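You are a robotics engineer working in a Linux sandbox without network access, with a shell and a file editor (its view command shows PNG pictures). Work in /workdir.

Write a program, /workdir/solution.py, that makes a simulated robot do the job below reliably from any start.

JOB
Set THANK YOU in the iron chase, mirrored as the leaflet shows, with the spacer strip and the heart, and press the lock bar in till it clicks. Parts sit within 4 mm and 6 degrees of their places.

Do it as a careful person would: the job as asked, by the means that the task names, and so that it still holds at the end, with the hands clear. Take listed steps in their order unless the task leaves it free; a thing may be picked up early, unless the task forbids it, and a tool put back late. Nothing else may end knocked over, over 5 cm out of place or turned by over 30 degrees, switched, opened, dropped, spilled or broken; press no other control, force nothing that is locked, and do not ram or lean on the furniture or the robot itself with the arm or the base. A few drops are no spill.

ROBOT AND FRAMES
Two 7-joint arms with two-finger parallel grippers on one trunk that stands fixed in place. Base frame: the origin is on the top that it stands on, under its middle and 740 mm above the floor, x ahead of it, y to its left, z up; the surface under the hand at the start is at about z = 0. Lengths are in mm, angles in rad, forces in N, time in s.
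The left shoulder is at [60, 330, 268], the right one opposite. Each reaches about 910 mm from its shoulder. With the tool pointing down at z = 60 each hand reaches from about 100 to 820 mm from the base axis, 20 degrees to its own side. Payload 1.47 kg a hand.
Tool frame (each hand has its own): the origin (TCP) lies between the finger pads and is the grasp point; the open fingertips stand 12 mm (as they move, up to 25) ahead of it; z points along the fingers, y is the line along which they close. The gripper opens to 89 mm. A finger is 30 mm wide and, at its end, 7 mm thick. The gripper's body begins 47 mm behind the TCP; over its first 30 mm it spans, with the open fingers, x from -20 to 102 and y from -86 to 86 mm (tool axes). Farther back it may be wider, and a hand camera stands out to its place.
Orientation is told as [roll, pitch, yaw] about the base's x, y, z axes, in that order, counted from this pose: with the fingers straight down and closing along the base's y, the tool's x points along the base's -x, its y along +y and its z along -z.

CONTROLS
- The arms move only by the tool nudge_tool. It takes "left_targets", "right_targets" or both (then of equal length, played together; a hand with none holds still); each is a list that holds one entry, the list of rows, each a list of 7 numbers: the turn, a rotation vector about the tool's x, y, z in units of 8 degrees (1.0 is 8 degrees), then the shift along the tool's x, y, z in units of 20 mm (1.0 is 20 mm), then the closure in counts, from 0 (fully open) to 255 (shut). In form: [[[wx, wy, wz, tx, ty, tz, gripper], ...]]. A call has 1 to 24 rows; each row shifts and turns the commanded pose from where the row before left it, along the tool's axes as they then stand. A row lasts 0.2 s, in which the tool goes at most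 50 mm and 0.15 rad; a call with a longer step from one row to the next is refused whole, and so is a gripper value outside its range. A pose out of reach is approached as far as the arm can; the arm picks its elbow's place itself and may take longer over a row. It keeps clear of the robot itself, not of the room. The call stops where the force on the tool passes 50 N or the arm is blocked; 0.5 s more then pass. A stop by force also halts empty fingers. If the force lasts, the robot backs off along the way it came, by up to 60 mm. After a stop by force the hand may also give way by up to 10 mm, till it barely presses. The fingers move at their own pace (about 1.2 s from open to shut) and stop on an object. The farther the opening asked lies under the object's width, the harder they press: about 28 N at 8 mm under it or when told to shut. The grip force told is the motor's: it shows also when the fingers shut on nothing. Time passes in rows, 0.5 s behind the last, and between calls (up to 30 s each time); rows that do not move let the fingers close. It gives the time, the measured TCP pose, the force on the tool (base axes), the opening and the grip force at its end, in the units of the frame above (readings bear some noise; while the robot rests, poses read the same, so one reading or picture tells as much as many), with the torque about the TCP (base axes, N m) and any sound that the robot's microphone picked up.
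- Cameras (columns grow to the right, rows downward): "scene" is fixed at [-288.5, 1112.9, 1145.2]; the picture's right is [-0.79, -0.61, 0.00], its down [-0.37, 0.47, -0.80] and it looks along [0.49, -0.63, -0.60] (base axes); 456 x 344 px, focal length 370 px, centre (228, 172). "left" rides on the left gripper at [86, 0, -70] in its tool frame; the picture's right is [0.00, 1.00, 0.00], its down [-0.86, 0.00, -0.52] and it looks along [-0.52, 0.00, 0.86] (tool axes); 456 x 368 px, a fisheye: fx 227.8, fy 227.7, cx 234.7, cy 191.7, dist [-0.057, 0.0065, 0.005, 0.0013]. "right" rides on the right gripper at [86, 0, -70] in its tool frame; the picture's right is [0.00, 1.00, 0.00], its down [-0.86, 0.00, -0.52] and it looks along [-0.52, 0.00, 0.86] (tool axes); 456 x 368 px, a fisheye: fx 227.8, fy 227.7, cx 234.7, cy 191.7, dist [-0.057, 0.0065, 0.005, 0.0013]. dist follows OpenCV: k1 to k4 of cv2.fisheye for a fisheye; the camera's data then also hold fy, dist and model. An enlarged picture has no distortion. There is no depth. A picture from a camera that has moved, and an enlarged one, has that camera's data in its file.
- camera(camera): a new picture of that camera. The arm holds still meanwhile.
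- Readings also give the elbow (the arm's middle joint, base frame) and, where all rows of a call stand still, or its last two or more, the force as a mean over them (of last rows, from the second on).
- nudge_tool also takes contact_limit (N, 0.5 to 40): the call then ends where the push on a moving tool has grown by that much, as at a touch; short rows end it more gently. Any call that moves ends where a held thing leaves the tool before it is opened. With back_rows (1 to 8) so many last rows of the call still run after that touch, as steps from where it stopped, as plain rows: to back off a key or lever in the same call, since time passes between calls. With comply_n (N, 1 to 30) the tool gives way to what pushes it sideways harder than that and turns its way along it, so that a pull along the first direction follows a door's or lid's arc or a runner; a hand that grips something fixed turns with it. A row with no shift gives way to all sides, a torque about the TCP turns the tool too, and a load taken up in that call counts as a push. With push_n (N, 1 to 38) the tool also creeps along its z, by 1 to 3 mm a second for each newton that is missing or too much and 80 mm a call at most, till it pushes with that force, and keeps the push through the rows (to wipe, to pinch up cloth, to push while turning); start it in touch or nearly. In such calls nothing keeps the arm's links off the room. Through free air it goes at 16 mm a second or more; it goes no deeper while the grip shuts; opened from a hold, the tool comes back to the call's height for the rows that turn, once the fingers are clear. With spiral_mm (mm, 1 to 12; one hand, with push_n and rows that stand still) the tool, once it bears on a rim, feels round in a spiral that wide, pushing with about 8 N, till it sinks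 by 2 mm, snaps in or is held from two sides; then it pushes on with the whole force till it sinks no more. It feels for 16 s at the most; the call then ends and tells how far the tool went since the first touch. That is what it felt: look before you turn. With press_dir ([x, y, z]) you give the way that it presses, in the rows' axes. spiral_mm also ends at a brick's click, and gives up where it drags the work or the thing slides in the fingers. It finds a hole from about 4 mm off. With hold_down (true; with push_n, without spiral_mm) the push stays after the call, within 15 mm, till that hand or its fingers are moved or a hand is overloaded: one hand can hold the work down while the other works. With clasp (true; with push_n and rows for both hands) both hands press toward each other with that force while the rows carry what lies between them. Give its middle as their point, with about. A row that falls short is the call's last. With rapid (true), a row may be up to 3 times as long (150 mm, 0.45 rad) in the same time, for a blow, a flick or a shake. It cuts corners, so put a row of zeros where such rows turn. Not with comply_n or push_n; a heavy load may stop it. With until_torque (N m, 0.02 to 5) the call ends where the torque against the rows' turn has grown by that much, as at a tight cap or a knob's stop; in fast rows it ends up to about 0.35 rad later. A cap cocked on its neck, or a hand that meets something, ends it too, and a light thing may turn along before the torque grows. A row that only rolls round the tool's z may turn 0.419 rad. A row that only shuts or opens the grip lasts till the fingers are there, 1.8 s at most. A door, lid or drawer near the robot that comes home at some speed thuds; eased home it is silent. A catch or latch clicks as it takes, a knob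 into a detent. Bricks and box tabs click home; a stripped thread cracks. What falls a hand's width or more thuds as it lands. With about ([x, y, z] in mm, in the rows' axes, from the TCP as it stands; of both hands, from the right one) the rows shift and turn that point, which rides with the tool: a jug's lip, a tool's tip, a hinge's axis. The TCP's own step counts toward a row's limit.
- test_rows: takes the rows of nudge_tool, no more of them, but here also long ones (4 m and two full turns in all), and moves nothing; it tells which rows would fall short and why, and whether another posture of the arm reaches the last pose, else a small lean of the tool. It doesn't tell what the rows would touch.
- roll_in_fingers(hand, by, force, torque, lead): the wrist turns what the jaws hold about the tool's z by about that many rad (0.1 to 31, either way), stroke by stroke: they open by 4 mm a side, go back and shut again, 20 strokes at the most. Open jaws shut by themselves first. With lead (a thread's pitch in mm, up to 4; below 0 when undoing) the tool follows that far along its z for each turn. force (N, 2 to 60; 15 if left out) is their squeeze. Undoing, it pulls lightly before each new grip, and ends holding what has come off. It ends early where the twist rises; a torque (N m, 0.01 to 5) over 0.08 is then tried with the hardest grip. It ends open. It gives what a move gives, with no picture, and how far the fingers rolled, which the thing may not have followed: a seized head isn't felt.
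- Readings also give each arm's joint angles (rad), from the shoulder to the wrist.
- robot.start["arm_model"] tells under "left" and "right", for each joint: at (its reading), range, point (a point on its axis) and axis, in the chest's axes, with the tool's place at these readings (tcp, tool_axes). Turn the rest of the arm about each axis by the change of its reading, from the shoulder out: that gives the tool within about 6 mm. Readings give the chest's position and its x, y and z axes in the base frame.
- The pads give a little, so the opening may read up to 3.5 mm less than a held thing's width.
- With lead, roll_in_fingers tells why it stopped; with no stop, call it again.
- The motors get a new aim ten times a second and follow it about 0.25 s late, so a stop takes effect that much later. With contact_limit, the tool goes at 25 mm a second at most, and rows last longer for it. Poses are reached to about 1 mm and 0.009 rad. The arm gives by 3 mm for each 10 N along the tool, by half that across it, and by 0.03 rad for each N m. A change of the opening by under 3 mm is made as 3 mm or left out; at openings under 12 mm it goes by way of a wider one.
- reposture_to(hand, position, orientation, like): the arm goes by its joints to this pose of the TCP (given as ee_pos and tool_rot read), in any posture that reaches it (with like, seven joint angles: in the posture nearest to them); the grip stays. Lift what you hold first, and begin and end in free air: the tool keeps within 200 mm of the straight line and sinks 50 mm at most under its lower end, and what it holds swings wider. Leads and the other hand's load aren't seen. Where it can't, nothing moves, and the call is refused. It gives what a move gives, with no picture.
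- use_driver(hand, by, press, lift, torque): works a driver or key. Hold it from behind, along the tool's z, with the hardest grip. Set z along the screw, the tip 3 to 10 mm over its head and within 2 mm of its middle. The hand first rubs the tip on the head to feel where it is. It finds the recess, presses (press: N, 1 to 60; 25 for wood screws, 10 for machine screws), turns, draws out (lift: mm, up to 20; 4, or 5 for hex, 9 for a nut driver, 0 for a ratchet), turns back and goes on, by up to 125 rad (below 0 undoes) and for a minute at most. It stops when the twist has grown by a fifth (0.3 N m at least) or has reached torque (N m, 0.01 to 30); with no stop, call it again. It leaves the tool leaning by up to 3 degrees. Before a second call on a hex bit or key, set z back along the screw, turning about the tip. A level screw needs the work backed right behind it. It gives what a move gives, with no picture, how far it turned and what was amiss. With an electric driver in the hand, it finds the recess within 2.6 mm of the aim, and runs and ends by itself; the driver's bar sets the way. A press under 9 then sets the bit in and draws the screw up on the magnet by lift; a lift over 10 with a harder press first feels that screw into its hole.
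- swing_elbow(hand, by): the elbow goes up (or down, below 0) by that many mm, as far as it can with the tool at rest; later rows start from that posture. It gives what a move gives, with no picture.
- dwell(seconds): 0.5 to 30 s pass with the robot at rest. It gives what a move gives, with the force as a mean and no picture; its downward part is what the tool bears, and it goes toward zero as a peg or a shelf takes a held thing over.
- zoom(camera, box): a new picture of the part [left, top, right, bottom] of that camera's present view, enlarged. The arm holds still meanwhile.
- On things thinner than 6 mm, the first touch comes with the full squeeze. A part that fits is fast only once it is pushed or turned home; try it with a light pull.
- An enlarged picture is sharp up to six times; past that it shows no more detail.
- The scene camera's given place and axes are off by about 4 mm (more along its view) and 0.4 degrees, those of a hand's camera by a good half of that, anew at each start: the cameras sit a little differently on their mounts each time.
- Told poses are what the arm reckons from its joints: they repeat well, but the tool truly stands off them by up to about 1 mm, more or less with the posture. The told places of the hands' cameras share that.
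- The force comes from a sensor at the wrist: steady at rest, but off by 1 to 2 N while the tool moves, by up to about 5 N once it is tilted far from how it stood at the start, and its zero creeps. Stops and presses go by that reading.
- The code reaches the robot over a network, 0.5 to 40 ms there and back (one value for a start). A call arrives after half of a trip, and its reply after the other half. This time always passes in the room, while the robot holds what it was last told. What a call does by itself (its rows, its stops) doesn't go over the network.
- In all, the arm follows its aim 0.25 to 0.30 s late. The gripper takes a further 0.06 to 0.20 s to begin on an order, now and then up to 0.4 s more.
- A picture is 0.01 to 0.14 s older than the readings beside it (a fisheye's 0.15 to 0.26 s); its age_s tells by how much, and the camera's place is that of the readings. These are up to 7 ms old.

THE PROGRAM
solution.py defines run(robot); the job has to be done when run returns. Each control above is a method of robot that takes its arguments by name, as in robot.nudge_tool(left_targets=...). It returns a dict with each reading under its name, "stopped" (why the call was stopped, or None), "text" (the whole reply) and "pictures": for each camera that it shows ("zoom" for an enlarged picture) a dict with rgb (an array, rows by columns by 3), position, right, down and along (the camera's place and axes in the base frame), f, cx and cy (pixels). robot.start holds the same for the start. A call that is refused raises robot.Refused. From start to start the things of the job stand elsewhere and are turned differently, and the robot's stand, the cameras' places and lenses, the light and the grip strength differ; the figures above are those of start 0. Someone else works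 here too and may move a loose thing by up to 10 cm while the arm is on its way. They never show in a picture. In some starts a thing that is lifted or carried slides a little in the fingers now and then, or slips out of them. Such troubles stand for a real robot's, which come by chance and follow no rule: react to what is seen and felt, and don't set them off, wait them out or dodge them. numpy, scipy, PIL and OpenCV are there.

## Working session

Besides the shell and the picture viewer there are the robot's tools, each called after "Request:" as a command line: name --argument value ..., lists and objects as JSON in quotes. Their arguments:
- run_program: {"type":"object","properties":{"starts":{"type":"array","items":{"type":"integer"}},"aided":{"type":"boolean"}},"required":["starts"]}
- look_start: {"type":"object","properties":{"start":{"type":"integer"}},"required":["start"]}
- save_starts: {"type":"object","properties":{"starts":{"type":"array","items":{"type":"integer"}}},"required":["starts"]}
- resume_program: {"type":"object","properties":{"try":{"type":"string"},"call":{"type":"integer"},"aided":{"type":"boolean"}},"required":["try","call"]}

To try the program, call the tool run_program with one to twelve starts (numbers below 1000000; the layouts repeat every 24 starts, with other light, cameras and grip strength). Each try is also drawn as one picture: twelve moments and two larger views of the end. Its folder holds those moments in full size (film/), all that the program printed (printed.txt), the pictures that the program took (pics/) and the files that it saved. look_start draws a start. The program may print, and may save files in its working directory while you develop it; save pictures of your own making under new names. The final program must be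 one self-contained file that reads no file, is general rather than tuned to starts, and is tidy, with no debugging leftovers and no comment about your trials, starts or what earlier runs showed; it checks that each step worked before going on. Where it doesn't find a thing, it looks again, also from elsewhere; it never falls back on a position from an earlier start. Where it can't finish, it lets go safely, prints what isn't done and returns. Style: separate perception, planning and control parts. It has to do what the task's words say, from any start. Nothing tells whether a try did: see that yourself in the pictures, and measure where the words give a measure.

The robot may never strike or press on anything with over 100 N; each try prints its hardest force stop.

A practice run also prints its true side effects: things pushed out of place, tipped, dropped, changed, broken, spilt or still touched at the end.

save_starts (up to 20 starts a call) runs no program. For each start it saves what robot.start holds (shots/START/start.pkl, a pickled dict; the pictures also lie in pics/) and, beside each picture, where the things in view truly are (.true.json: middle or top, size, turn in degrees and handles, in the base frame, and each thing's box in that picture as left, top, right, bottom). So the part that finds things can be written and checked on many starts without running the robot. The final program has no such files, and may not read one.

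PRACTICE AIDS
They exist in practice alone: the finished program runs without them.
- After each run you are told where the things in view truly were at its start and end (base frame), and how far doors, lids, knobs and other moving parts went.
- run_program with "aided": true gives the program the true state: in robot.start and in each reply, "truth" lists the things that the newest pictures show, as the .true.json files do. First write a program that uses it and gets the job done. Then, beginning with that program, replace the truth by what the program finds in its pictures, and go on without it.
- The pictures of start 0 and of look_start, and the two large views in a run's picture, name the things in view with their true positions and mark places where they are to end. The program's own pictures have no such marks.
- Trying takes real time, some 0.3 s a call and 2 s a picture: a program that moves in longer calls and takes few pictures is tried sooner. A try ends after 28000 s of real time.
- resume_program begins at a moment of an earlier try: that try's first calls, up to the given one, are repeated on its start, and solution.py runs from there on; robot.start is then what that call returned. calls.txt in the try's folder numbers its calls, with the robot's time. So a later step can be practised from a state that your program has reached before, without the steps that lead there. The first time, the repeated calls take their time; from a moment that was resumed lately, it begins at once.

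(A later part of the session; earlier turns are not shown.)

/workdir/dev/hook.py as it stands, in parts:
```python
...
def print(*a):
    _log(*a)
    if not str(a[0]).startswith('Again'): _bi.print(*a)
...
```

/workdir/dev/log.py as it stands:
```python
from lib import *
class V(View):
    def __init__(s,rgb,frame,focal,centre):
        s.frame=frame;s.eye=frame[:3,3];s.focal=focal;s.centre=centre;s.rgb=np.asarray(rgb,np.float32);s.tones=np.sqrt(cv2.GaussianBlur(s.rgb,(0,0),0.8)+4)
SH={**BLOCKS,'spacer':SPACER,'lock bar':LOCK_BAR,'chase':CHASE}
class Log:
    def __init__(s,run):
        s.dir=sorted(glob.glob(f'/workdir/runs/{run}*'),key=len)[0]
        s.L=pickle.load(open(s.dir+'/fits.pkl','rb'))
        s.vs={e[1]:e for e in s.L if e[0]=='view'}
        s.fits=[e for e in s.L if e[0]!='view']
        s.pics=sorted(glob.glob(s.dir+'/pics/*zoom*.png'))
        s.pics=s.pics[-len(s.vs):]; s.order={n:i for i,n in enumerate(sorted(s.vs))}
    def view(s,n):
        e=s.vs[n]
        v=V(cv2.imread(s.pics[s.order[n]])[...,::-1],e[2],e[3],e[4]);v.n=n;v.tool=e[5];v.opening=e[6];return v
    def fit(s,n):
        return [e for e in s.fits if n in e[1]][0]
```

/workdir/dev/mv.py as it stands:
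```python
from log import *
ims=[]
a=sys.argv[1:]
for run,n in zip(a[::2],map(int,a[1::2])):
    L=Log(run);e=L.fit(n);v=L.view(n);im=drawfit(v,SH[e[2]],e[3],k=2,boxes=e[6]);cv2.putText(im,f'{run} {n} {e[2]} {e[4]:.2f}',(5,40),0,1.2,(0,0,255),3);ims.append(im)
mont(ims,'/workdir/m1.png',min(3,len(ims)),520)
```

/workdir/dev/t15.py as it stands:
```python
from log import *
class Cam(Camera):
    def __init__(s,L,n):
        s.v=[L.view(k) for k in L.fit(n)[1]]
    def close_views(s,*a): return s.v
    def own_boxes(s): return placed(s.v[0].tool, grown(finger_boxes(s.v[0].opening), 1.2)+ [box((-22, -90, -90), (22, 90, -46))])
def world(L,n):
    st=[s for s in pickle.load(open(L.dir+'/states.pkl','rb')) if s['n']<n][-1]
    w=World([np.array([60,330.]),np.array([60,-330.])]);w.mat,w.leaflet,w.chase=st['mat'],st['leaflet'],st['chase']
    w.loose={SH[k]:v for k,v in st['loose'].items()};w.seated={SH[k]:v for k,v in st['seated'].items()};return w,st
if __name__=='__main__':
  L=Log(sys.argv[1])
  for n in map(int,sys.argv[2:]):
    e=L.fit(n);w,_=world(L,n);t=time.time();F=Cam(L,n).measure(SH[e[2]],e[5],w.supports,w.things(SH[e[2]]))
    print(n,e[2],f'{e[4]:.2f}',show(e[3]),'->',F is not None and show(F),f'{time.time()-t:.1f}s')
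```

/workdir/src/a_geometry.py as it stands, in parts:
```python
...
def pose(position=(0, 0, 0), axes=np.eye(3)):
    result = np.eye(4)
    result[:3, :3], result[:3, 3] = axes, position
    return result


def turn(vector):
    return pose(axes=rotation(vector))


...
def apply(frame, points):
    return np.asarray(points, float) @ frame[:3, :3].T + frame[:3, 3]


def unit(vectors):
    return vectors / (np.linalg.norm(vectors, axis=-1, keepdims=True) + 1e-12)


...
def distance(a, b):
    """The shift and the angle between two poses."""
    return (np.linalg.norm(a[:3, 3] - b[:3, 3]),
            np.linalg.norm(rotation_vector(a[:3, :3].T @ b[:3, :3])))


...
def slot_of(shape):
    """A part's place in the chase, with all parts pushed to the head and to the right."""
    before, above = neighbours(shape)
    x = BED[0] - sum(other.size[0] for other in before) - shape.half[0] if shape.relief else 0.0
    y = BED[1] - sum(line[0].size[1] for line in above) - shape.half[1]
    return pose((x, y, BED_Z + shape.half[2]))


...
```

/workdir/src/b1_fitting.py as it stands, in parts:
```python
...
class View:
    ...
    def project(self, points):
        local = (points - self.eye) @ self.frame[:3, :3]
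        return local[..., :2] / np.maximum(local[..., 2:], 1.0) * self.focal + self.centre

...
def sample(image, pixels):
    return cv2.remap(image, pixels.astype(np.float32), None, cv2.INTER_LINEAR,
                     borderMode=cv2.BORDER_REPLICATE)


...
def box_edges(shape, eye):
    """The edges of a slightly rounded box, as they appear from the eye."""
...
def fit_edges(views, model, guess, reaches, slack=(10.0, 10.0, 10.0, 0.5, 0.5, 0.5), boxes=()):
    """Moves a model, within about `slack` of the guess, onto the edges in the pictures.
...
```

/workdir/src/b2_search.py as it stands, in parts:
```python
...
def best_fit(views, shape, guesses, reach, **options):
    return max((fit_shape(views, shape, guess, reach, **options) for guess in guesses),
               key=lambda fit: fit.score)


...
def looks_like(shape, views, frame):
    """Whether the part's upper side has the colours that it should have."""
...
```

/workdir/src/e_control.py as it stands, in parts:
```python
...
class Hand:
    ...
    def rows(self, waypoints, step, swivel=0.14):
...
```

```bash
cd /workdir; awk -F'[# ]' '$2>=215 && $2<=412' runs/020_start13/log.txt | grep -v reposture | cut -c1-150 | head -90
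```

```text
#216 325s measure spacer True 0.97 (359.0,-80.6,17.1 y153.6 T0.2) true(359,-80,17.0 y154 T0) vs guess [-2.32 -1.41 0.02 r[-0.  -0.3 -0.1]]
#217 325s PICK spacer right open 23.0 tuck 0 grasp [-0.8  0.  22. ] [-0.85  0.   -0.52] goal False
#226 337s held spacer 0.99 [0.16 -0.12 -0.58 r[ 0.  -1.9  0.1]] w8.9
#228 337s chase hover 0.76 (172.2,-491.5,17.1 y178.7 T0.7) true(172,-492,18.0 y179 T0) [0.21 -1.47 -0.10 r[-0.  -0.  -0.2]]
#230 341s  sink True to 15.0 False (array([ -3.8, -16.2,  14.1]), array([-0.,  0.,  0.]))
#231 344s  slide touch True (array([  1. , -16.3,  14.4]), array([ 0.,  0., -0.]))
#233 347s  sink False to 0.3 True (array([ -0.2, -15.8,   4.1]), array([-0., -0., -0.]))
#237 349s held spacer 0.98 [0.34 0.12 0.20 r[-0.1 -0.4 -0.2]] w8.9
#239 349s chase hover 0.77 (172.0,-491.2,17.1 y178.8 T0.7) true(172,-492,18.0 y179 T0) [0.23 -0.37 -0.01 r[-0.  -0.   0.1]]
#241 352s  sink True to 15.0 False (array([ -3.7, -16.3,  15.2]), array([-0., -0.,  0.]))
#242 355s  slide touch True (array([  1.2, -16.7,  15.3]), array([ 1.,  0., -0.]))
#244 358s  sink False to 0.3 True (array([  0.4, -16.1,   4.3]), array([-1., -0.,  0.]))
#248 360s held spacer 0.98 [-0.04 -0.14 -0.11 r[-0.1 -0.2 -0. ]] w8.9
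#250 360s chase hover 0.79 (171.9,-491.1,16.9 y178.8 T0.7) true(172,-492,18.0 y179 T0) [0.09 -0.07 -0.20 r[-0.  -0.   0.1]]
#252 363s  sink True to 15.0 False (array([ -2.9, -15.8,  15.8]), array([-0.,  0., -0.]))
#253 366s  slide touch True (array([  1.3, -16.4,  15.8]), array([ 1.,  0., -0.]))
#255 369s  sink False to 0.3 True (array([  0.1, -15.3,   4.6]), array([-1.,  0.,  0.]))
#257 371s Again: the spacer does not go in.
#262 382s held spacer 0.99 [-1.82 -0.18 -0.94 r[-0.1  1.4  0. ]] w8.9
#264 387s release spacer [-192.98 -503.38 -0.52 r[  0.   -0.9 -88.7]] F [-0.3 -0.1 -0.3]
#266 389s STATE spacer
#279 412s chase above 0.89 (172.5,-493.1,17.4 y179.0 T0.8) true(172,-492,18.0 y179 T0) [-0.59 1.96 0.53 r[0.1 0.  0.2]]
#279 412s  plan spacer right 0 2.2 False
#284 418s measure spacer True 0.98 (375.4,0.2,17.0 y90.1 T0.2) true(375,2,17.0 y90 T0) vs guess [0.65 -0.25 -0.10 r[-0.2 -0.1 -0. ]]
#285 418s PICK spacer right open 23.0 tuck 0 grasp [-0.8  0.  22. ] [-0.85  0.   -0.52] goal False
#294 431s held spacer 0.98 [1.20 0.00 0.17 r[ 0.  -1.1 -0. ]] w8.9
#296 431s chase hover 0.79 (172.6,-491.7,17.3 y178.8 T0.8) true(172,-492,18.0 y179 T0) [-0.06 -1.33 -0.16 r[-0.  -0.  -0.2]]
#298 434s  sink True to 15.0 False (array([ -3.7, -16. ,  14.9]), array([-0., -0.,  0.]))
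#299 438s  slide touch True (array([  1.6, -15.6,  15.1]), array([ 0.,  0., -0.]))
#301 441s  sink False to 0.3 True (array([  0.6, -15.4,   3.6]), array([-0.,  0.,  0.]))
#305 443s held spacer 0.97 [0.23 -0.10 0.41 r[-0.  -0.2 -0.1]] w8.9
#307 443s chase hover 0.78 (172.0,-491.3,17.1 y178.8 T0.7) true(172,-492,18.0 y179 T0) [0.54 -0.42 -0.18 r[-0. -0. -0.]]
#309 446s  sink True to 15.0 False (array([ -3.7, -16.1,  14.9]), array([-0., -0., -0.]))
#310 449s  slide touch True (array([  1.2, -15.7,  15.1]), array([0., 0., 0.]))
#312 452s  sink False to 0.3 True (array([  0.4, -16.6,   4.8]), array([0., 0., 0.]))
#316 454s held spacer 0.98 [-0.20 -0.02 -0.26 r[-0.  0.  0.]] w8.9
#318 454s chase hover 0.78 (172.1,-491.1,17.0 y178.8 T0.7) true(172,-492,18.0 y179 T0) [-0.01 -0.20 -0.11 r[-0.  -0.   0.1]]
#320 458s  sink True to 15.0 False (array([ -3.3, -16.6,  14.8]), array([-0., -0., -0.]))
#321 460s  slide touch True (array([  1.2, -16.3,  14.8]), array([ 0., -0., -0.]))
#323 463s  sink False to 0.3 True (array([ -0.3, -16.8,   3.8]), array([ 0., -0., -0.]))
#325 466s Again: the spacer does not go in.
#329 471s held spacer 0.97 [-1.39 -0.06 -1.90 r[-0.  -0.6 -0. ]] w8.9
#331 475s release spacer [-193.87 -503.59 1.72 r[ -0.1  -0.8 -89. ]] F [-0.6 -0.2 -0.2]
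#333 477s STATE spacer
#338 484s chase above 0.89 (172.4,-493.4,17.3 y179.0 T0.9) true(172,-492,18.0 y179 T0) [-0.36 2.27 0.37 r[ 0.2 -0.   0.2]]
#338 484s  plan spacer right 0 2.2 False
#343 490s measure spacer True 0.96 (376.4,0.0,17.0 y89.8 T0.2) true(375,2,17.0 y90 T0) vs guess [0.23 -0.37 -1.91 r[-0.  -0.2 -0.1]]
#344 490s PICK spacer right open 23.0 tuck 0 grasp [-0.8  0.  22. ] [-0.85  0.   -0.52] goal False
#353 503s held spacer 0.97 [1.49 -0.07 1.33 r[ 0.1 -0.9  0.1]] w8.9
#355 503s chase hover 0.79 (172.4,-491.7,17.5 y178.8 T0.8) true(172,-492,18.0 y179 T0) [0.01 -1.70 0.15 r[-0.  -0.  -0.2]]
#357 507s  sink True to 15.0 False (array([ -3.4, -16.4,  15. ]), array([-0., -0., -0.]))
#358 510s  slide touch True (array([  1.8, -16.9,  15.3]), array([ 0., -0., -0.]))
#360 513s  sink False to 0.3 True (array([  0.6, -16.4,   3.7]), array([-0., -0.,  0.]))
#364 515s held spacer 0.98 [-0.04 -0.10 -0.04 r[-0.  -0.2 -0. ]] w8.9
#366 515s chase hover 0.78 (171.9,-491.2,17.2 y178.8 T0.8) true(172,-492,18.0 y179 T0) [0.47 -0.49 -0.32 r[-0. -0. -0.]]
#368 518s  sink True to 15.0 False (array([ -3.4, -17.1,  14.5]), array([-1., -0.,  0.]))
#369 521s  slide touch True (array([  1.1, -17. ,  14.5]), array([ 0., -0., -0.]))
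#371 523s  sink True to 5.8 False (array([ -0.2, -17.1,   5.6]), array([-0., -0.,  0.]))
#371 523s release spacer [-0.21 -17.13 5.60 r[0.1 0.4 0.2]] F [-0.1 -0.4  0.1]
#378 531s chase hover 0.74 (171.2,-492.7,17.7 y179.5 T0.8) true(172,-492,18.0 y179 T0) [0.73 1.49 0.56 r[-0.  -0.   0.7]]
#391 556s chase above 0.90 (172.1,-493.3,16.9 y179.0 T0.9) true(172,-492,18.0 y179 T0) [-0.92 0.63 -0.82 r[ 0.1  0.  -0.5]]
#393 556s measure spacer True 0.97 (172.0,-502.0,20.7 y178.9 T0.9) true(172,-500,21.0 y179 T0) vs guess [-0.09 0.11 0.11 r[-0.   0.  -0.2]]
#393 556s SEATED spacer misfit 0.03 [-0.09 0.11 0.11 r[-0.   0.  -0.2]]
#393 556s STATE Y
#393 556s  plan Y right 0 5.6 False
#399 574s measure Y True 0.97 (216.8,233.8,17.9 y66.1 T0.4) true(216,235,18.4 y66 T0) vs guess [0.74 -2.31 -0.28 r[-0.1 -0.5 -0. ]]
#400 574s PICK Y right open 56.0 tuck 0 grasp [-4.1  0.  24.9] [-0.85  0.   -0.52] goal False
#408 589s held Y 0.83 [1.59 -0.14 -0.59 r[ 0.1  0.8 -0. ]] w42.0
#410 589s chase hover 0.94 False true(172,-492,18.0 y179 T0) [3.57 -1.82 -0.04 r[ 0.  -0.  -0.3]]
#410 589s Again: the chase is not where it was.
```

```bash
cd /workdir; sed -n 1,3p runs/020_start19/calls.txt | cut -c1-200; grep -nE '^ *(25[5-9]|26[0-9]|27[0-2])\b' runs/020_start19/calls.txt | cut -c1-220; cd dev; python3 mv.py 020_start19 276 020_start19 275 020_start19 262
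```

```text
1 0.0 s test_rows
2 5.4 s nudge_tool
3 7.2 s nudge_tool
255:255 380.2 s nudge_tool
256:256 381.4 s nudge_tool
257:257 382.7 s nudge_tool
258:258 384.0 s nudge_tool
259:259 384.0 s test_rows
260:260 387.8 s nudge_tool
261:261 387.8 s zoom
262:262 387.8 s zoom
263:263 390.1 s nudge_tool
264:264 393.2 s nudge_tool
265:265 393.9 s nudge_tool
266:266 395.2 s nudge_tool
267:267 396.0 s nudge_tool
268:268 397.5 s nudge_tool
269:269 399.6 s nudge_tool
270:270 399.7 s test_rows
271:271 405.0 s nudge_tool
272:272 406.8 s nudge_tool
```

View /workdir/m1.png

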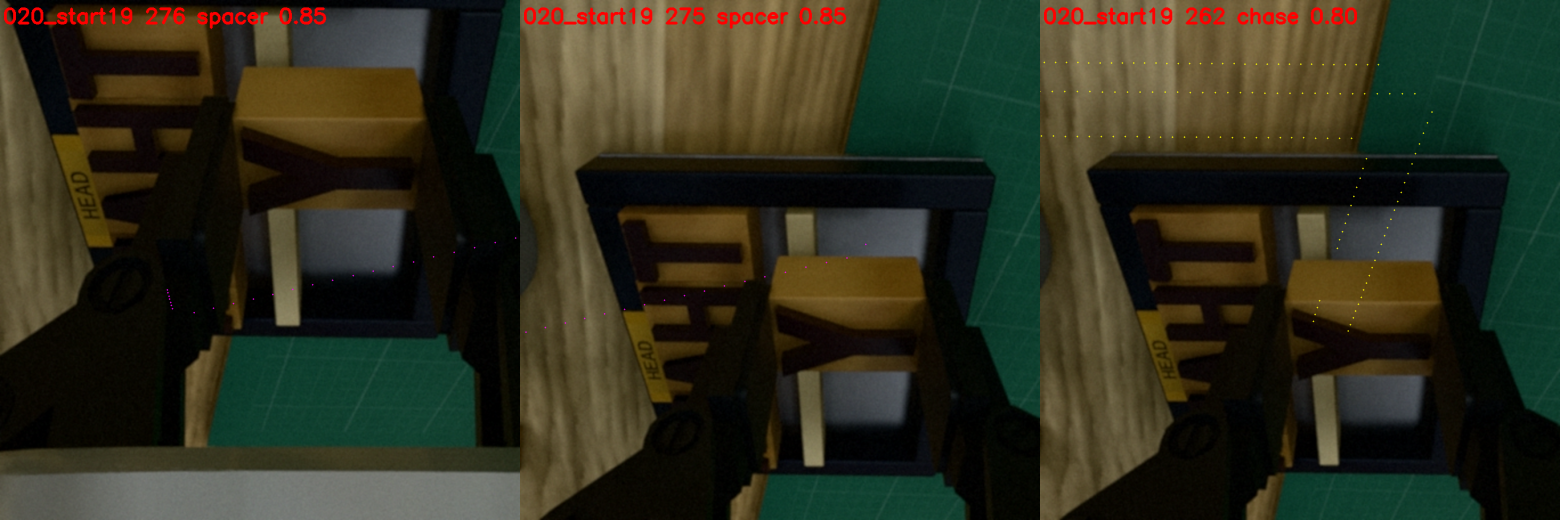

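```bash
cd /workdir; ls runs/020_start19/pics/*.png | wc -l; ls runs/020_start19/pics | sed -n '1,12p;$p'; grep -c zoom runs/020_start19/calls.txt; ls runs/020_start19; ls runs/020_start1/pics/*.png | wc -l;  grep -c zoom runs/020_start1/calls.txt; df -h . | tail -1; du -sh runs
```

```text
384
000_left.json
000_left.png
000_right.json
000_right.png
000_scene.json
000_scene.png
009_zoom.json
009_zoom.png
010_zoom.json
010_zoom.png
011_zoom.json
011_zoom.png
996_zoom.png
381
calls.txt
film
film.png
fits.pkl
log.txt
pics
printed.txt
solution.py
states.pkl
353
350
/dev/vda        252G  3.2G   78G   4% /
1.7G	runs
```

```bash
cd /workdir/dev; sed -i "s|s.pics=sorted(glob.glob(s.dir+'/pics/\*zoom\*.png'))|s.pics=sorted(glob.glob(s.dir+'/pics/*zoom*.png'),key=lambda p:int(os.path.basename(p).split('_')[0]))|" log.py; python3 mv.py 020_start19 276 020_start19 275 020_start19 262
```

```text
(no output)
```

View /workdir/m1.png

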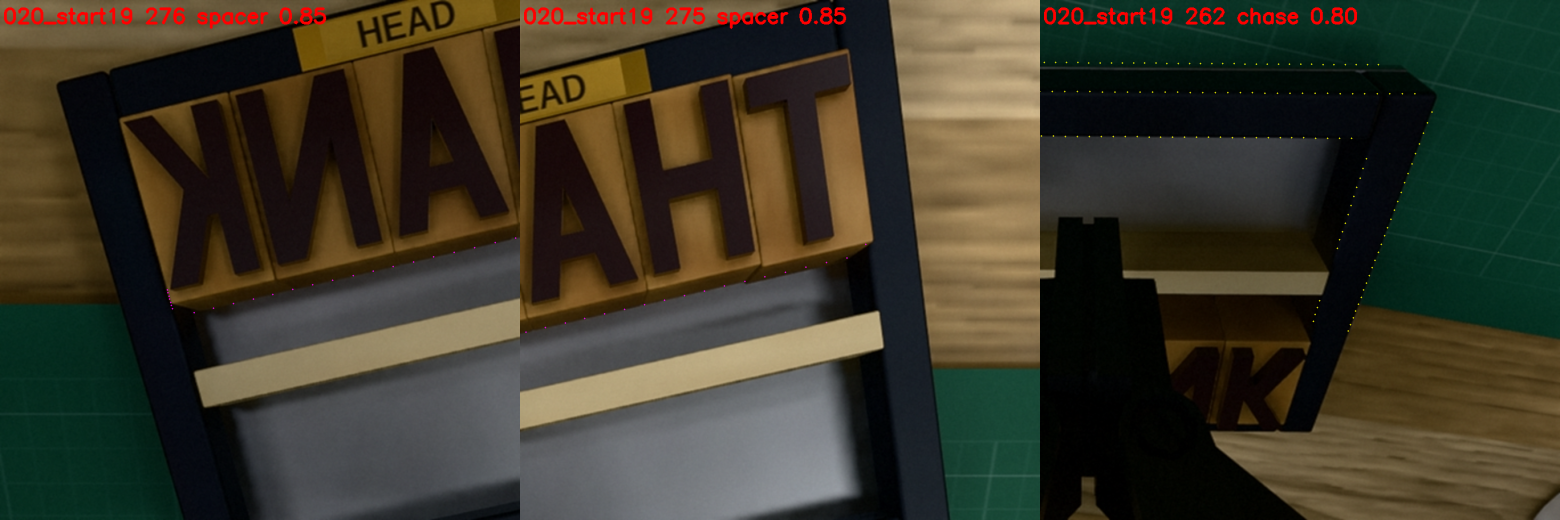

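```bash
cd /workdir; awk -F'[# ]' '$2>=258 && $2<=300' runs/020_start2/log.txt | cut -c1-190 | head -24; echo; awk -F'[# ]' '$2>=36 && $2<=82' runs/020_start6/log.txt | cut -c1-210 | head -30; echo;  awk -F'[# ]' '$2>=36 && $2<=110 || $2>=221 && $2<=270' runs/020_start12/log.txt | grep -v STATE| cut -c1-190 | head -64
```

```text
#261 388s chase above 0.93 (205.5,140.2,16.1 y-94.9 T5.7) true(206,140,17.0 y-95 T6) [-0.54 1.06 -0.35 r[-0.6  0.  -0.6]]
#262 388s measure K True 0.81 (242.4,193.7,25.2 y-94.5 T5.6) true(243,194,25.4 y-94 T6) vs guess [-0.76 -1.32 0.94 r[-0.  -0.1  0.5]]
#262 388s SEATED K misfit 0.27 [-0.76 -1.32 0.94 r[-0.  -0.1  0.5]]
#262 388s STATE spacer
#262 388s  plan spacer left 0 12.3 (350.0,0.0,12.5 y0.0 T90.0)
#270 402s measure spacer True 0.98 (192.1,473.7,4.6 y92.8 T90.0) true(191,474,5.0 y93 T90) vs guess [0.24 0.06 2.84 r[-0.   0.  -0.2]]
#270 402s Again: no way to take the spacer.
#270 402s STATE spacer
#279 409s world [537. 129. 552.] chase (205.5,140.2,16.1 y-94.9 T5.7) missing [] off []
#279 409s  plan spacer left 0 12.3 (350.0,0.0,12.5 y0.0 T90.0)
#284 425s measure spacer True 0.97 (192.1,473.2,4.6 y92.8 T90.0) true(191,474,5.0 y93 T90) vs guess [-1.55 0.11 2.95 r[-0.  -0.1 -0.3]]
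#284 425s Again: no way to take the spacer.
#284 425s STATE spacer
#294 433s world [537. 129. 552.] chase (205.5,140.2,16.1 y-94.9 T5.7) missing [] off []
#294 433s  plan spacer left 0 12.3 (350.0,0.0,12.5 y0.0 T90.0)
#299 449s measure spacer True 0.96 (192.3,473.9,4.6 y92.7 T90.0) true(191,474,5.0 y93 T90) vs guess [-1.32 0.01 2.57 r[-0.  -0.1 -0.3]]
#299 449s Again: no way to take the spacer.
#299 449s STATE spacer

#36 74s chase above 0.88 (148.9,-499.8,16.9 y167.3 T4.6) true(151,-498,17.0 y167 T4) [1.68 0.30 -2.06 r[ 0.1 -0.5 -0.1]]
#36 74s  plan T right 0 5.4 False
#40 83s   ! nudge_ right hand out of reach, approached as far as the arm can: row 4 (row 4: joint 1 at its end (1 is at the shoulder); short by 18.0 mm and 0.052 rad) [0.2, -0.1, 0.0]
#40 83s Again: the arm was held up.
#40 83s STATE T
#40 83s  plan T right 0 9.2 (375.0,0.0,18.0 y0.0 T0.0)
#42 85s   TEST right hand would fall short: row 13, 14, 15, 16, 17, 18, 19 (row 13: joint 1 at its end (1 is at the shoulder); short by 11.0 mm and 0.349 rad; another posture of the arm reaches the last pose)
#43 85s   TEST right hand would fall short: row 2, 3, 4, 5, 6, 7, 8, 9, 10, 11, 12, 13, 14, 15, 16, 17, 18, 19 (row 2: joint 1 at its end (1 is at the shoulder); short by 7.0 mm and 0.122 rad; another posture o
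#43 85s Again: the arm does not get there.
#43 85s STATE T
#43 85s  plan T right 0 9.2 (375.0,0.0,18.0 y0.0 T0.0)
#44 85s   TEST right hand would fall short: row 10, 11, 12, 13, 14 (row 10: joint 1 at its end (1 is at the shoulder); short by 4.0 mm and 0.035 rad; another posture of the arm reaches the last pose)
#44 85s Again: the arm does not get there.
#44 85s STATE T
#44 85s  plan T right 0 9.2 (375.0,0.0,18.0 y0.0 T0.0)
#46 89s   TEST right hand would fall short: row 14, 15, 16, 17, 18, 19 (row 14: joint 1 at its end (1 is at the shoulder); short by 5.0 mm and 0.122 rad; another posture of the arm reaches the last pose)
#46 89s Again: the arm does not get there.
#46 89s STATE T
#46 89s  plan T right 0 9.2 (375.0,0.0,18.0 y0.0 T0.0)
#47 89s   TEST right hand would fall short: row 2, 3, 4, 5, 6, 7 (row 2: joint 1 at its end (1 is at the shoulder); short by 26.0 mm and 0.14 rad; another posture of the arm reaches the last pose)
#47 89s Again: the arm does not get there.
#47 89s STATE T
#47 89s  plan T right 0 10.3 (375.0,0.0,18.0 y0.0 T0.0)
#48 89s   TEST right hand would fall short: row 11, 12, 13, 14, 15, 16, 17, 18, 19 (row 11: joint 1 at its end (1 is at the shoulder); short by 5.0 mm and 0.105 rad; another posture of the arm reaches the last 
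#48 89s Again: the arm does not get there.
#48 89s STATE T
#48 89s  plan T right 0 10.3 (325.0,200.0,18.0 y0.0 T0.0)
#49 89s   TEST right hand would fall short: row 17, 18, 19 (row 17: joint 1 at its end (1 is at the shoulder); short by 8.0 mm and 0.175 rad; another posture of the arm reaches the last pose)
#49 89s Again: the arm does not get there.
#49 89s STATE T

#37 78s chase above 0.86 (242.9,168.0,16.0 y102.3 T0.8) true(244,169,18.0 y103 T0) [0.73 -2.29 -1.24 r[ 0.9 -1.  -0.5]]
#37 78s  plan T left 0 5.1 False
#44 93s measure T False 0.27 (162.8,423.4,11.7 y110.0 T0.1) true(119,427,10.3 y-137 T0) vs guess [13.67 -24.23 7.08 r[   2.   -16.7 -129.1]]
#44 93s Again: the T is not where it was.
#57 99s world [536. 129. 550.] chase (242.9,168.0,16.0 y102.3 T0.8) missing [] off []
#57 99s  plan T left 0 11.2 (350.0,-125.0,18.0 y90.0 T0.0)
#59 123s   TEST left hand would fall short: row 8, 9, 10, 11, 12, 13, 14, 15, 16, 17, 18, 19 (row 8: joint 4 at its end (1 is at the shoulder); short by 20.0 mm and 0.279 rad; another postur
#60 123s   TEST left hand would fall short: row 14, 15, 16, 17, 18, 19 (row 14: the arm would meet the robot's body; short by 5.0 mm and 0.07 rad; another posture of the arm reaches the last
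#60 123s Again: the arm does not get there.
#60 123s  plan T left -1 12.4 False
#63 129s reposture left True 0 [187. 805. 384.] [-1.3 -0.5  0.   2.6  0.3  0.   1.9] d0.06 [166.]
#64 131s reposture left True 0 [254. 774. 367.] [-1.3 -0.5  0.   2.6 -0.8  0.   1.1] d0.03 [152.]
#65 133s reposture left True -1 [263. 733. 304.] [-1.3 -0.5  0.   2.6 -1.8  0.   0.4] d0.05 [142.]
#66 135s reposture left True -1 [205. 721. 257.] [-1.3 -0.5  0.   2.6 -2.8  0.  -0.4] d0.05 [111.]
#67 138s reposture left True -1 [149. 617. 180.] [-2.9 -0.3  1.5  2.2 -2.8 -1.  -0.4] d0.02 [68.]
#69 138s   TEST left hand would fall short: row 12, 17, 19 (row 12: the arm would meet the robot's body; short by 9.0 mm and 0.105 rad; another posture of the arm reaches the last pose)
#70 138s   TEST left hand would fall short: row 15, 16, 17, 18, 19 (row 15: joint 5, 7 at its end (1 is at the shoulder); short by 9.0 mm and 0.157 rad; another posture of the arm reaches th
#70 138s Again: the arm does not get there.
#70 138s  plan T left 1 13.7 (375.0,150.0,18.0 y-45.0 T0.0)
#73 144s reposture left True -1 [206. 722. 258.] [-1.3 -0.5  0.   2.6 -2.8  0.  -0.4] d0.02 [111.]
#74 147s reposture left True 0 [260. 766. 358.] [-1.3 -0.5  0.   2.6 -0.9  0.  -0.1] d0.01 [148.]
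#75 150s reposture left True 0 [143. 803. 359.] [-1.3 -0.5  0.   2.6  0.9  0.   0.1] d0.01 [148.]
#76 152s reposture left True 1 [160. 736. 258.] [-1.3 -0.5  0.   2.6  2.8  0.   0.4] d0.05 [111.]
#77 155s reposture left True 1 [149. 617. 180.] [ 0.4 -0.3 -1.4  2.2  2.8 -1.   0.4] d0.03 [68.]
#81 163s measure T True 0.89 (97.2,426.8,9.8 y-137.5 T0.1) true(98,428,10.3 y-138 T0) vs guess [2.60 -1.70 0.44 r[-0.1  0.  -0.1]]
#82 163s PICK T left open 56.0 tuck 1 grasp [-14.9   0.   21.8] [-0.94  0.   -0.34] goal (375.0,150.0,18.0 y-45.0 T0.0)
#89 173s held T 0.87 [0.09 0.01 -0.12 r[ 0.2  0.2 -0. ]] w41.9
#91 177s release T [-103.59 -158.84 -1.14 r[  -0.6   -1.2 -147.4]] F [0.9 0.5 1.5]
#93 180s  plan T right 0 0.7 False
#96 187s reposture left True 1 [149. 742. 262.] [-1.3 -0.5  0.   2.6  2.6  0.   0.3] d0.03 [116.]
#97 189s reposture left True 1 [121. 779. 307.] [-1.3 -0.5  0.   2.6  1.8  0.   0.2] d0.02 [142.]
#98 191s reposture left True 0 [146. 804. 362.] [-1.3 -0.5  0.   2.6  0.9  0.   0.1] d0.04 [149.]
#99 192s reposture left True 0 [206. 800. 385.] [-1.3 -0.5  0.   2.6 -0.   0.  -0. ] d0.04 [174.]
#100 194s reposture left True 0 [149. 616. 180.] [-1.3 -0.5 -0.   2.7 -0.   1.  -0. ] d0.05 [151.]
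#107 208s measure T True 0.95 (371.4,152.5,17.6 y-45.2 T0.4) true(373,152,18.4 y-45 T0) vs guess [-4.23 -0.30 0.01 r[-0.3  0.5 -0.2]]
#108 208s PICK T right open 56.0 tuck 0 grasp [ 2.   0.  25.2] [1. 0. 0.] goal False
#221 353s measure N True 0.84 (217.5,134.5,20.9 y101.8 T0.1) true(217,134,22.4 y102 T0) vs guess [-0.37 0.56 -0.98 r[-0.   0.1 -0.5]]
#221 353s SEATED N misfit 0.28 [-0.37 0.56 -0.98 r[-0.   0.1 -0.5]]
#221 353s  plan K left 1 16.4 False
#227 368s reposture left True 0 [210. 799. 385.] [-1.3 -0.5  0.   2.6 -0.1  0.   0. ] d0.03 [172.]
#228 370s reposture left True 0 [145. 804. 362.] [-1.3 -0.5  0.   2.6  0.9  0.   0.2] d0.08 [149.]
#229 372s reposture left True 1 [121. 775. 302.] [-1.3 -0.5  0.   2.6  1.8  0.   0.3] d0.02 [143.]
#230 374s reposture left True 1 [160. 736. 258.] [-1.3 -0.5  0.   2.6  2.8  0.   0.4] d0.04 [111.]
#231 376s reposture left True 1 [149. 617. 180.] [ 0.4 -0.3 -1.4  2.2  2.8 -1.   0.4] d0.03 [68.]
#233 377s   TEST left hand would fall short: row 17, 18 (row 17: the arm would meet the robot's body; short by 5.0 mm and 0.087 rad; another posture of the arm reaches the last pose)
#233 377s Again: the arm does not get there.
#233 377s  plan K left -1 17.1 (375.0,150.0,18.0 y-90.0 T0.0)
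#236 383s reposture left True 1 [158. 737. 258.] [-1.3 -0.5  0.   2.6  2.8  0.   0.4] d0.01 [112.]
#237 386s reposture left True 0 [144. 804. 360.] [-1.3 -0.5  0.   2.6  0.9  0.   0.2] d0.01 [149.]
#238 388s reposture left True 0 [261. 766. 357.] [-1.3 -0.5  0.   2.6 -1.   0.  -0.1] d0.03 [148.]
#239 391s reposture left True -1 [205. 721. 257.] [-1.3 -0.5  0.   2.6 -2.8  0.  -0.4] d0.12 [111.]
#240 394s reposture left True -1 [149. 617. 181.] [-2.9 -0.3  1.5  2.2 -2.8 -1.  -0.4] d0.02 [68.]
#244 401s measure K True 0.86 (193.2,345.2,14.8 y44.0 T14.5) true(193,347,15.3 y44 T14) vs guess [2.58 -1.04 -0.14 r[-0.7  0.  -0.2]]
#245 401s PICK K left open 56.0 tuck -1 grasp [21.9  0.  21.8] [ 0.94  0.   -0.34] goal (375.0,150.0,18.0 y-90.0 T0.0)
#253 416s held K 0.37 [-4.72 0.67 -5.53 r[ -0.1 -14.2  -0.1]] w41.9
#255 421s release K [8.64 -156.22 -4.91 r[  0.1  -0.1 167.8]] F [-0.6 -0.8  0.4]
#257 423s  plan K left 0 0.9 False
#260 431s reposture left True -1 [235. 721. 272.] [-1.3 -0.5  0.   2.6 -2.4  0.   1.3] d0.03 [126.]
#261 433s reposture left True -1 [267. 740. 318.] [-1.3 -0.5  0.   2.6 -1.6  0.   0.9] d0.05 [142.]
#262 435s reposture left True 0 [255. 772. 366.] [-1.3 -0.5  0.   2.6 -0.8  0.   0.4] d0.01 [151.]
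#263 436s reposture left True 0 [205. 800. 386.] [-1.3 -0.5  0.   2.6 -0.   0.  -0. ] d0.01 [174.]
#264 438s reposture left True 0 [149. 616. 180.] [-1.3 -0.5 -0.   2.7 -0.   1.  -0. ] d0.03 [151.]
#268 443s measure K True 0.96 (374.6,144.2,17.4 y-90.0 T0.3) true(374,146,18.4 y-90 T0) vs guess [5.55 0.02 0.53 r[ 0.1 -0.3 -0.1]]
#269 443s PICK K left open 56.0 tuck 0 grasp [-5.   0.  25.2] [-1.  0.  0.] goal False
```

```bash
cd /workdir; grep -h -E 'SEATED lock|press|release lock' runs/020_start6/log.txt runs/020_start12/log.txt | cut -c1-140; cat dev/ed.py; cd dev; cat > t22.py <<'E'
from t15 import *
import re
def level(views,shape,slot,boxes,span=(0,-3)):
    gs=[slot@pose((x,y,0)) for x in span for y in span]
    return best_fit(views,shape,gs,2.5,boxes=boxes,slack=(4,4,0.3,0.003,0.003,0.1))
for run in sys.argv[1:]:
    L=Log(run);rows=[]
    for e in L.fits:
        if e[0]!='measure' or not SH[e[2]].relief: continue
        w,_=world(L,e[1][0]);sh=SH[e[2]]
        if w.chase is None or distance(w.chase@slot_of(sh),e[5])[0]>4: continue
        vs=[L.view(k) for k in e[1]];slot=e[5]
        f=level(vs,sh,slot,e[6]);ray=unit(slot[:3,3]-vs[0].eye)
        alt=[level(vs,sh,g,e[6],(0,)).score for g in (pose(8*ray)@slot,pose(15*ray)@slot,slot@turn(0.3*X),slot@turn(-0.3*X),slot@turn(0.3*Y),slot@turn(-0.3*Y))]
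        rows.append(f'{e[2][0]}{f.score:.2f}{"" if looks_like(sh,vs,f.frame) else "!"}/{alt[0]:.2f}/{alt[1]:.2f}/{max(alt[2:]):.2f}')
    print(run,' '.join(rows[:22]))
E
python3 t22.py 020_start1 020_start13 020_start6 020_start12 020_start2; python3 mv.py 020_start13 409 020_start13 410
```

```text
#521 814s release lock bar [-115.75 -362.92 -15.47 r[   6.8    0.5 -167.3]] F [-0.3 -0.6  0.1]
#553 862s release lock bar [0.35 0.65 11.44 r[ 0.  -0.2 -0.2]] F [-0.2 -0.5 -0.8]
#569 883s SEATED lock bar misfit 0.16 [0.08 -1.60 -0.03 r[ 0.1  0.  -0.3]]
#583 901s press True [-1.9  5.1 22.3]
#603 911s SEATED lock bar misfit 0.14 [0.19 -1.41 0.08 r[ 0.1 -0.2 -0.3]]
#582 884s release lock bar [-191.82 -47.08 -2.30 r[  -0.6   -0.7 -102.5]] F [-1.3 -0.2 -0.8]
#612 925s release lock bar [-0.13 -0.53 11.89 r[-0.2  0.2  0.1]] F [1.2 1.  0.3]
#621 932s SEATED lock bar misfit 0.17 [-0.40 -1.70 -0.07 r[ 0.1  0.  -0.1]]
#634 948s press True [-8.   5.1 22.9]
def sub(p,a,b,new):
    p='/workdir/'+p;s=open(p).read(); assert s.count(a)==1,(p,a,s.count(a)); i=s.index(a); j=s.index(b,i+1) if b else len(s)
    open(p,'w').write(s[:i]+new+s[j:])
def rep(p,a,b):
    p='/workdir/'+p;s=open(p).read(); assert s.count(a)==1,(p,a,s.count(a)); open(p,'w').write(s.replace(a,b))
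A,B1,B2,C,D,E,F=['src/'+n+'.py' for n in('a_geometry','b1_fitting','b2_search','c_kinematics','d_planning','e_control','f_job')];H='dev/hook.py'
020_start1 T0.96/0.72/0.59/0.69 H0.91/0.49/0.39/0.68 A0.85/0.67/0.49/0.78 N0.85/0.58/0.58/0.72 K0.87/0.56/0.51/0.48 Y0.25/0.12/0.12/0.26 Y0.97/0.62/0.55/0.61 O0.81/0.51/0.37/0.54 U0.92/0.53/0.58/0.73 h0.75/0.29/0.28/0.51 U0.88/0.50/0.56/0.69 O0.76/0.49/0.46/0.61 Y0.82/0.60/0.44/0.62 K0.89/0.59/0.46/0.52 N0.81/0.60/0.44/0.73 A0.61/0.60/0.49/0.49 A0.72/0.61/0.48/0.60 A0.62/0.60/0.45/0.51 A0.65/0.40/0.47/0.55 A0.63/0.61/0.49/0.57
020_start13 T0.93/0.66/0.47/0.68 H0.91/0.39/0.28/0.69 A0.77/0.43/0.42/0.62 N0.89/0.62/0.54/0.78 K0.92/0.72/0.52/0.73 Y0.95/0.31/0.33/0.62 O0.73/0.47/0.29/0.56 U0.81/0.45/0.48/0.70 h0.86/0.29/0.27/0.54 U0.85/0.55/0.48/0.70 O0.78/0.56/0.39/0.63 Y0.92/0.55/0.35/0.51 K0.95/0.64/0.57/0.72 N0.89/0.60/0.46/0.79 A0.62/0.52/0.44/0.56 A0.59/0.52/0.43/0.54 A0.62/0.52/0.43/0.57 A0.59/0.50/0.45/0.54 A0.64/0.52/0.45/0.57 A0.61/0.50/0.46/0.51 A0.63/0.50/0.45/0.60 A0.60/0.51/0.45/0.58
020_start6 T0.90/0.64/0.55/0.68 H0.38/0.33/0.23/0.48 A0.78/0.47/0.42/0.69 N0.89/0.63/0.54/0.75 K0.86/0.56/0.45/0.74 Y0.88/0.57/0.48/0.60 O0.84/0.42/0.36/0.61 U0.83/0.53/0.49/0.70 h0.86/0.34/0.27/0.63 U0.77/0.53/0.48/0.69 O0.77/0.44/0.35/0.57 Y0.84/0.59/0.46/0.53 K0.87/0.56/0.46/0.71 N0.83/0.55/0.40/0.79 A0.63/0.54/0.50/0.59 A0.63/0.55/0.51/0.60 A0.64/0.57/0.51/0.61 T0.94/0.75/0.53/0.76 H0.94/0.48/0.50/0.71 A0.68/0.58/0.51/0.64 N0.85/0.58/0.49/0.82 K0.88/0.57/0.45/0.69
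020_start12 T0.96/0.71/0.54/0.65 H0.94/0.50/0.55/0.59 A0.87/0.49/0.41/0.65 N0.85/0.55/0.54/0.63 K0.69/0.41/0.33/0.46 Y0.78/0.32/0.36/0.41 O0.84/0.26/0.40/0.61 U0.39!/0.20/0.27/0.36 h0.81/0.35/0.32/0.56 U0.83/0.40/0.52/0.71 O0.88/0.54/0.44/0.70 Y0.88/0.54/0.42/0.59 K0.72/0.41/0.35/0.48 K0.73/0.42/0.41/0.48 K0.69/0.40/0.42/0.47 K0.94/0.67/0.48/0.69 T0.88/0.76/0.60/0.72 H0.70/0.46/0.45/0.54
020_start2 T0.94/0.60/0.56/0.65 H0.87/0.49/0.51/0.63 A0.85/0.52/0.42/0.67 N0.86/0.56/0.46/0.60 K0.79/0.49/0.38/0.52
```

View /workdir/m1.png

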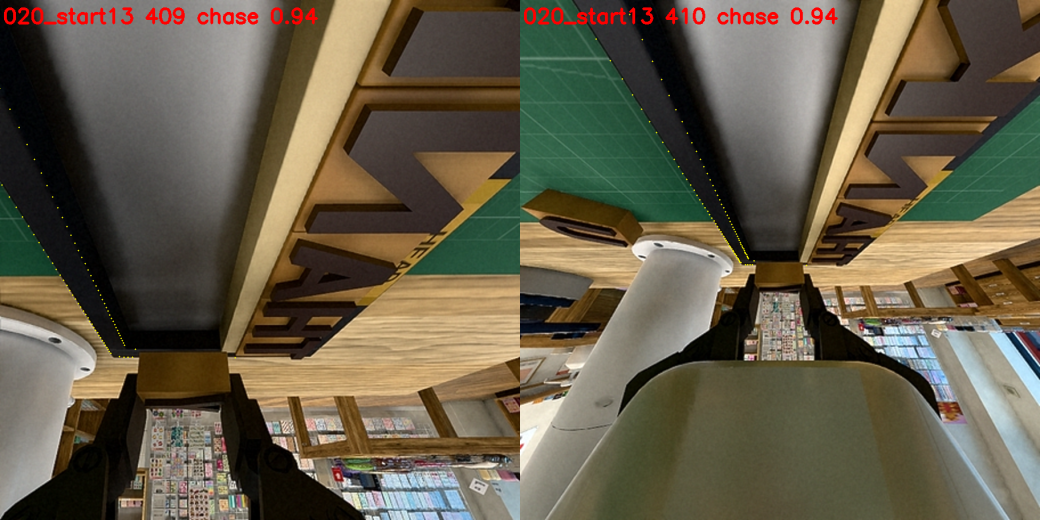

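```bash
cd /workdir/dev; cat > t23.py <<'E'
from t15 import *
K=10
def rect(v,sh,F):
    xs=np.arange(-sh.half[0]-2,sh.half[0]+2,1/K);ys=np.arange(23,-23,-1/K)
    P=np.stack([*np.meshgrid(xs,ys),np.full((len(ys),len(xs)),sh.half[2]+sh.relief)],-1)
    im=sample(v.rgb,v.project(apply(F,P)));return im/np.percentile(im,90)*220
acc={}
for run in sorted(glob.glob('/workdir/runs/020_*'))+sorted(glob.glob('/workdir/runs/019_*')):
    L=Log(os.path.basename(run))
    for e in L.fits:
        sh=SH[e[2]]
        if e[0]!='measure' or not sh.relief or e[4]<0.85 or e[3][2,3]>19 or e[3][2,2]<.99: continue
        v=L.view(e[1][0])
        f=fit_edges([v],lambda eye:box_edges(sh,eye),e[3],[1,.8,.6,.6,.6],slack=(3,3,3,.01,.01,.05),boxes=e[6])
        acc.setdefault(sh.name,[]).append(rect(v,sh,e[3]))
ims=[]
for k in sys.argv[1:]:
    sh=SH[k];im=bgr(np.median(acc[k][:12],0)*1.15)
    for o in sh.face: 
        for a,b in zip(o,np.roll(o,-1,0)):
            for t in np.linspace(0,1,max(2,int(np.linalg.norm(a-b)))):
                p=a+t*(b-a);cv2.circle(im,(int(round((p[0]+sh.half[0]+2)*K)),int(round((23-p[1])*K))),1,(0,255,255),-1)
    ims.append(im)
cv2.imwrite('/workdir/m1.png',np.hstack(ims))
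pickle.dump(acc,open('acc.pkl','wb'))
E
python3 t23.py A O U heart
```

```text
(no output)
```

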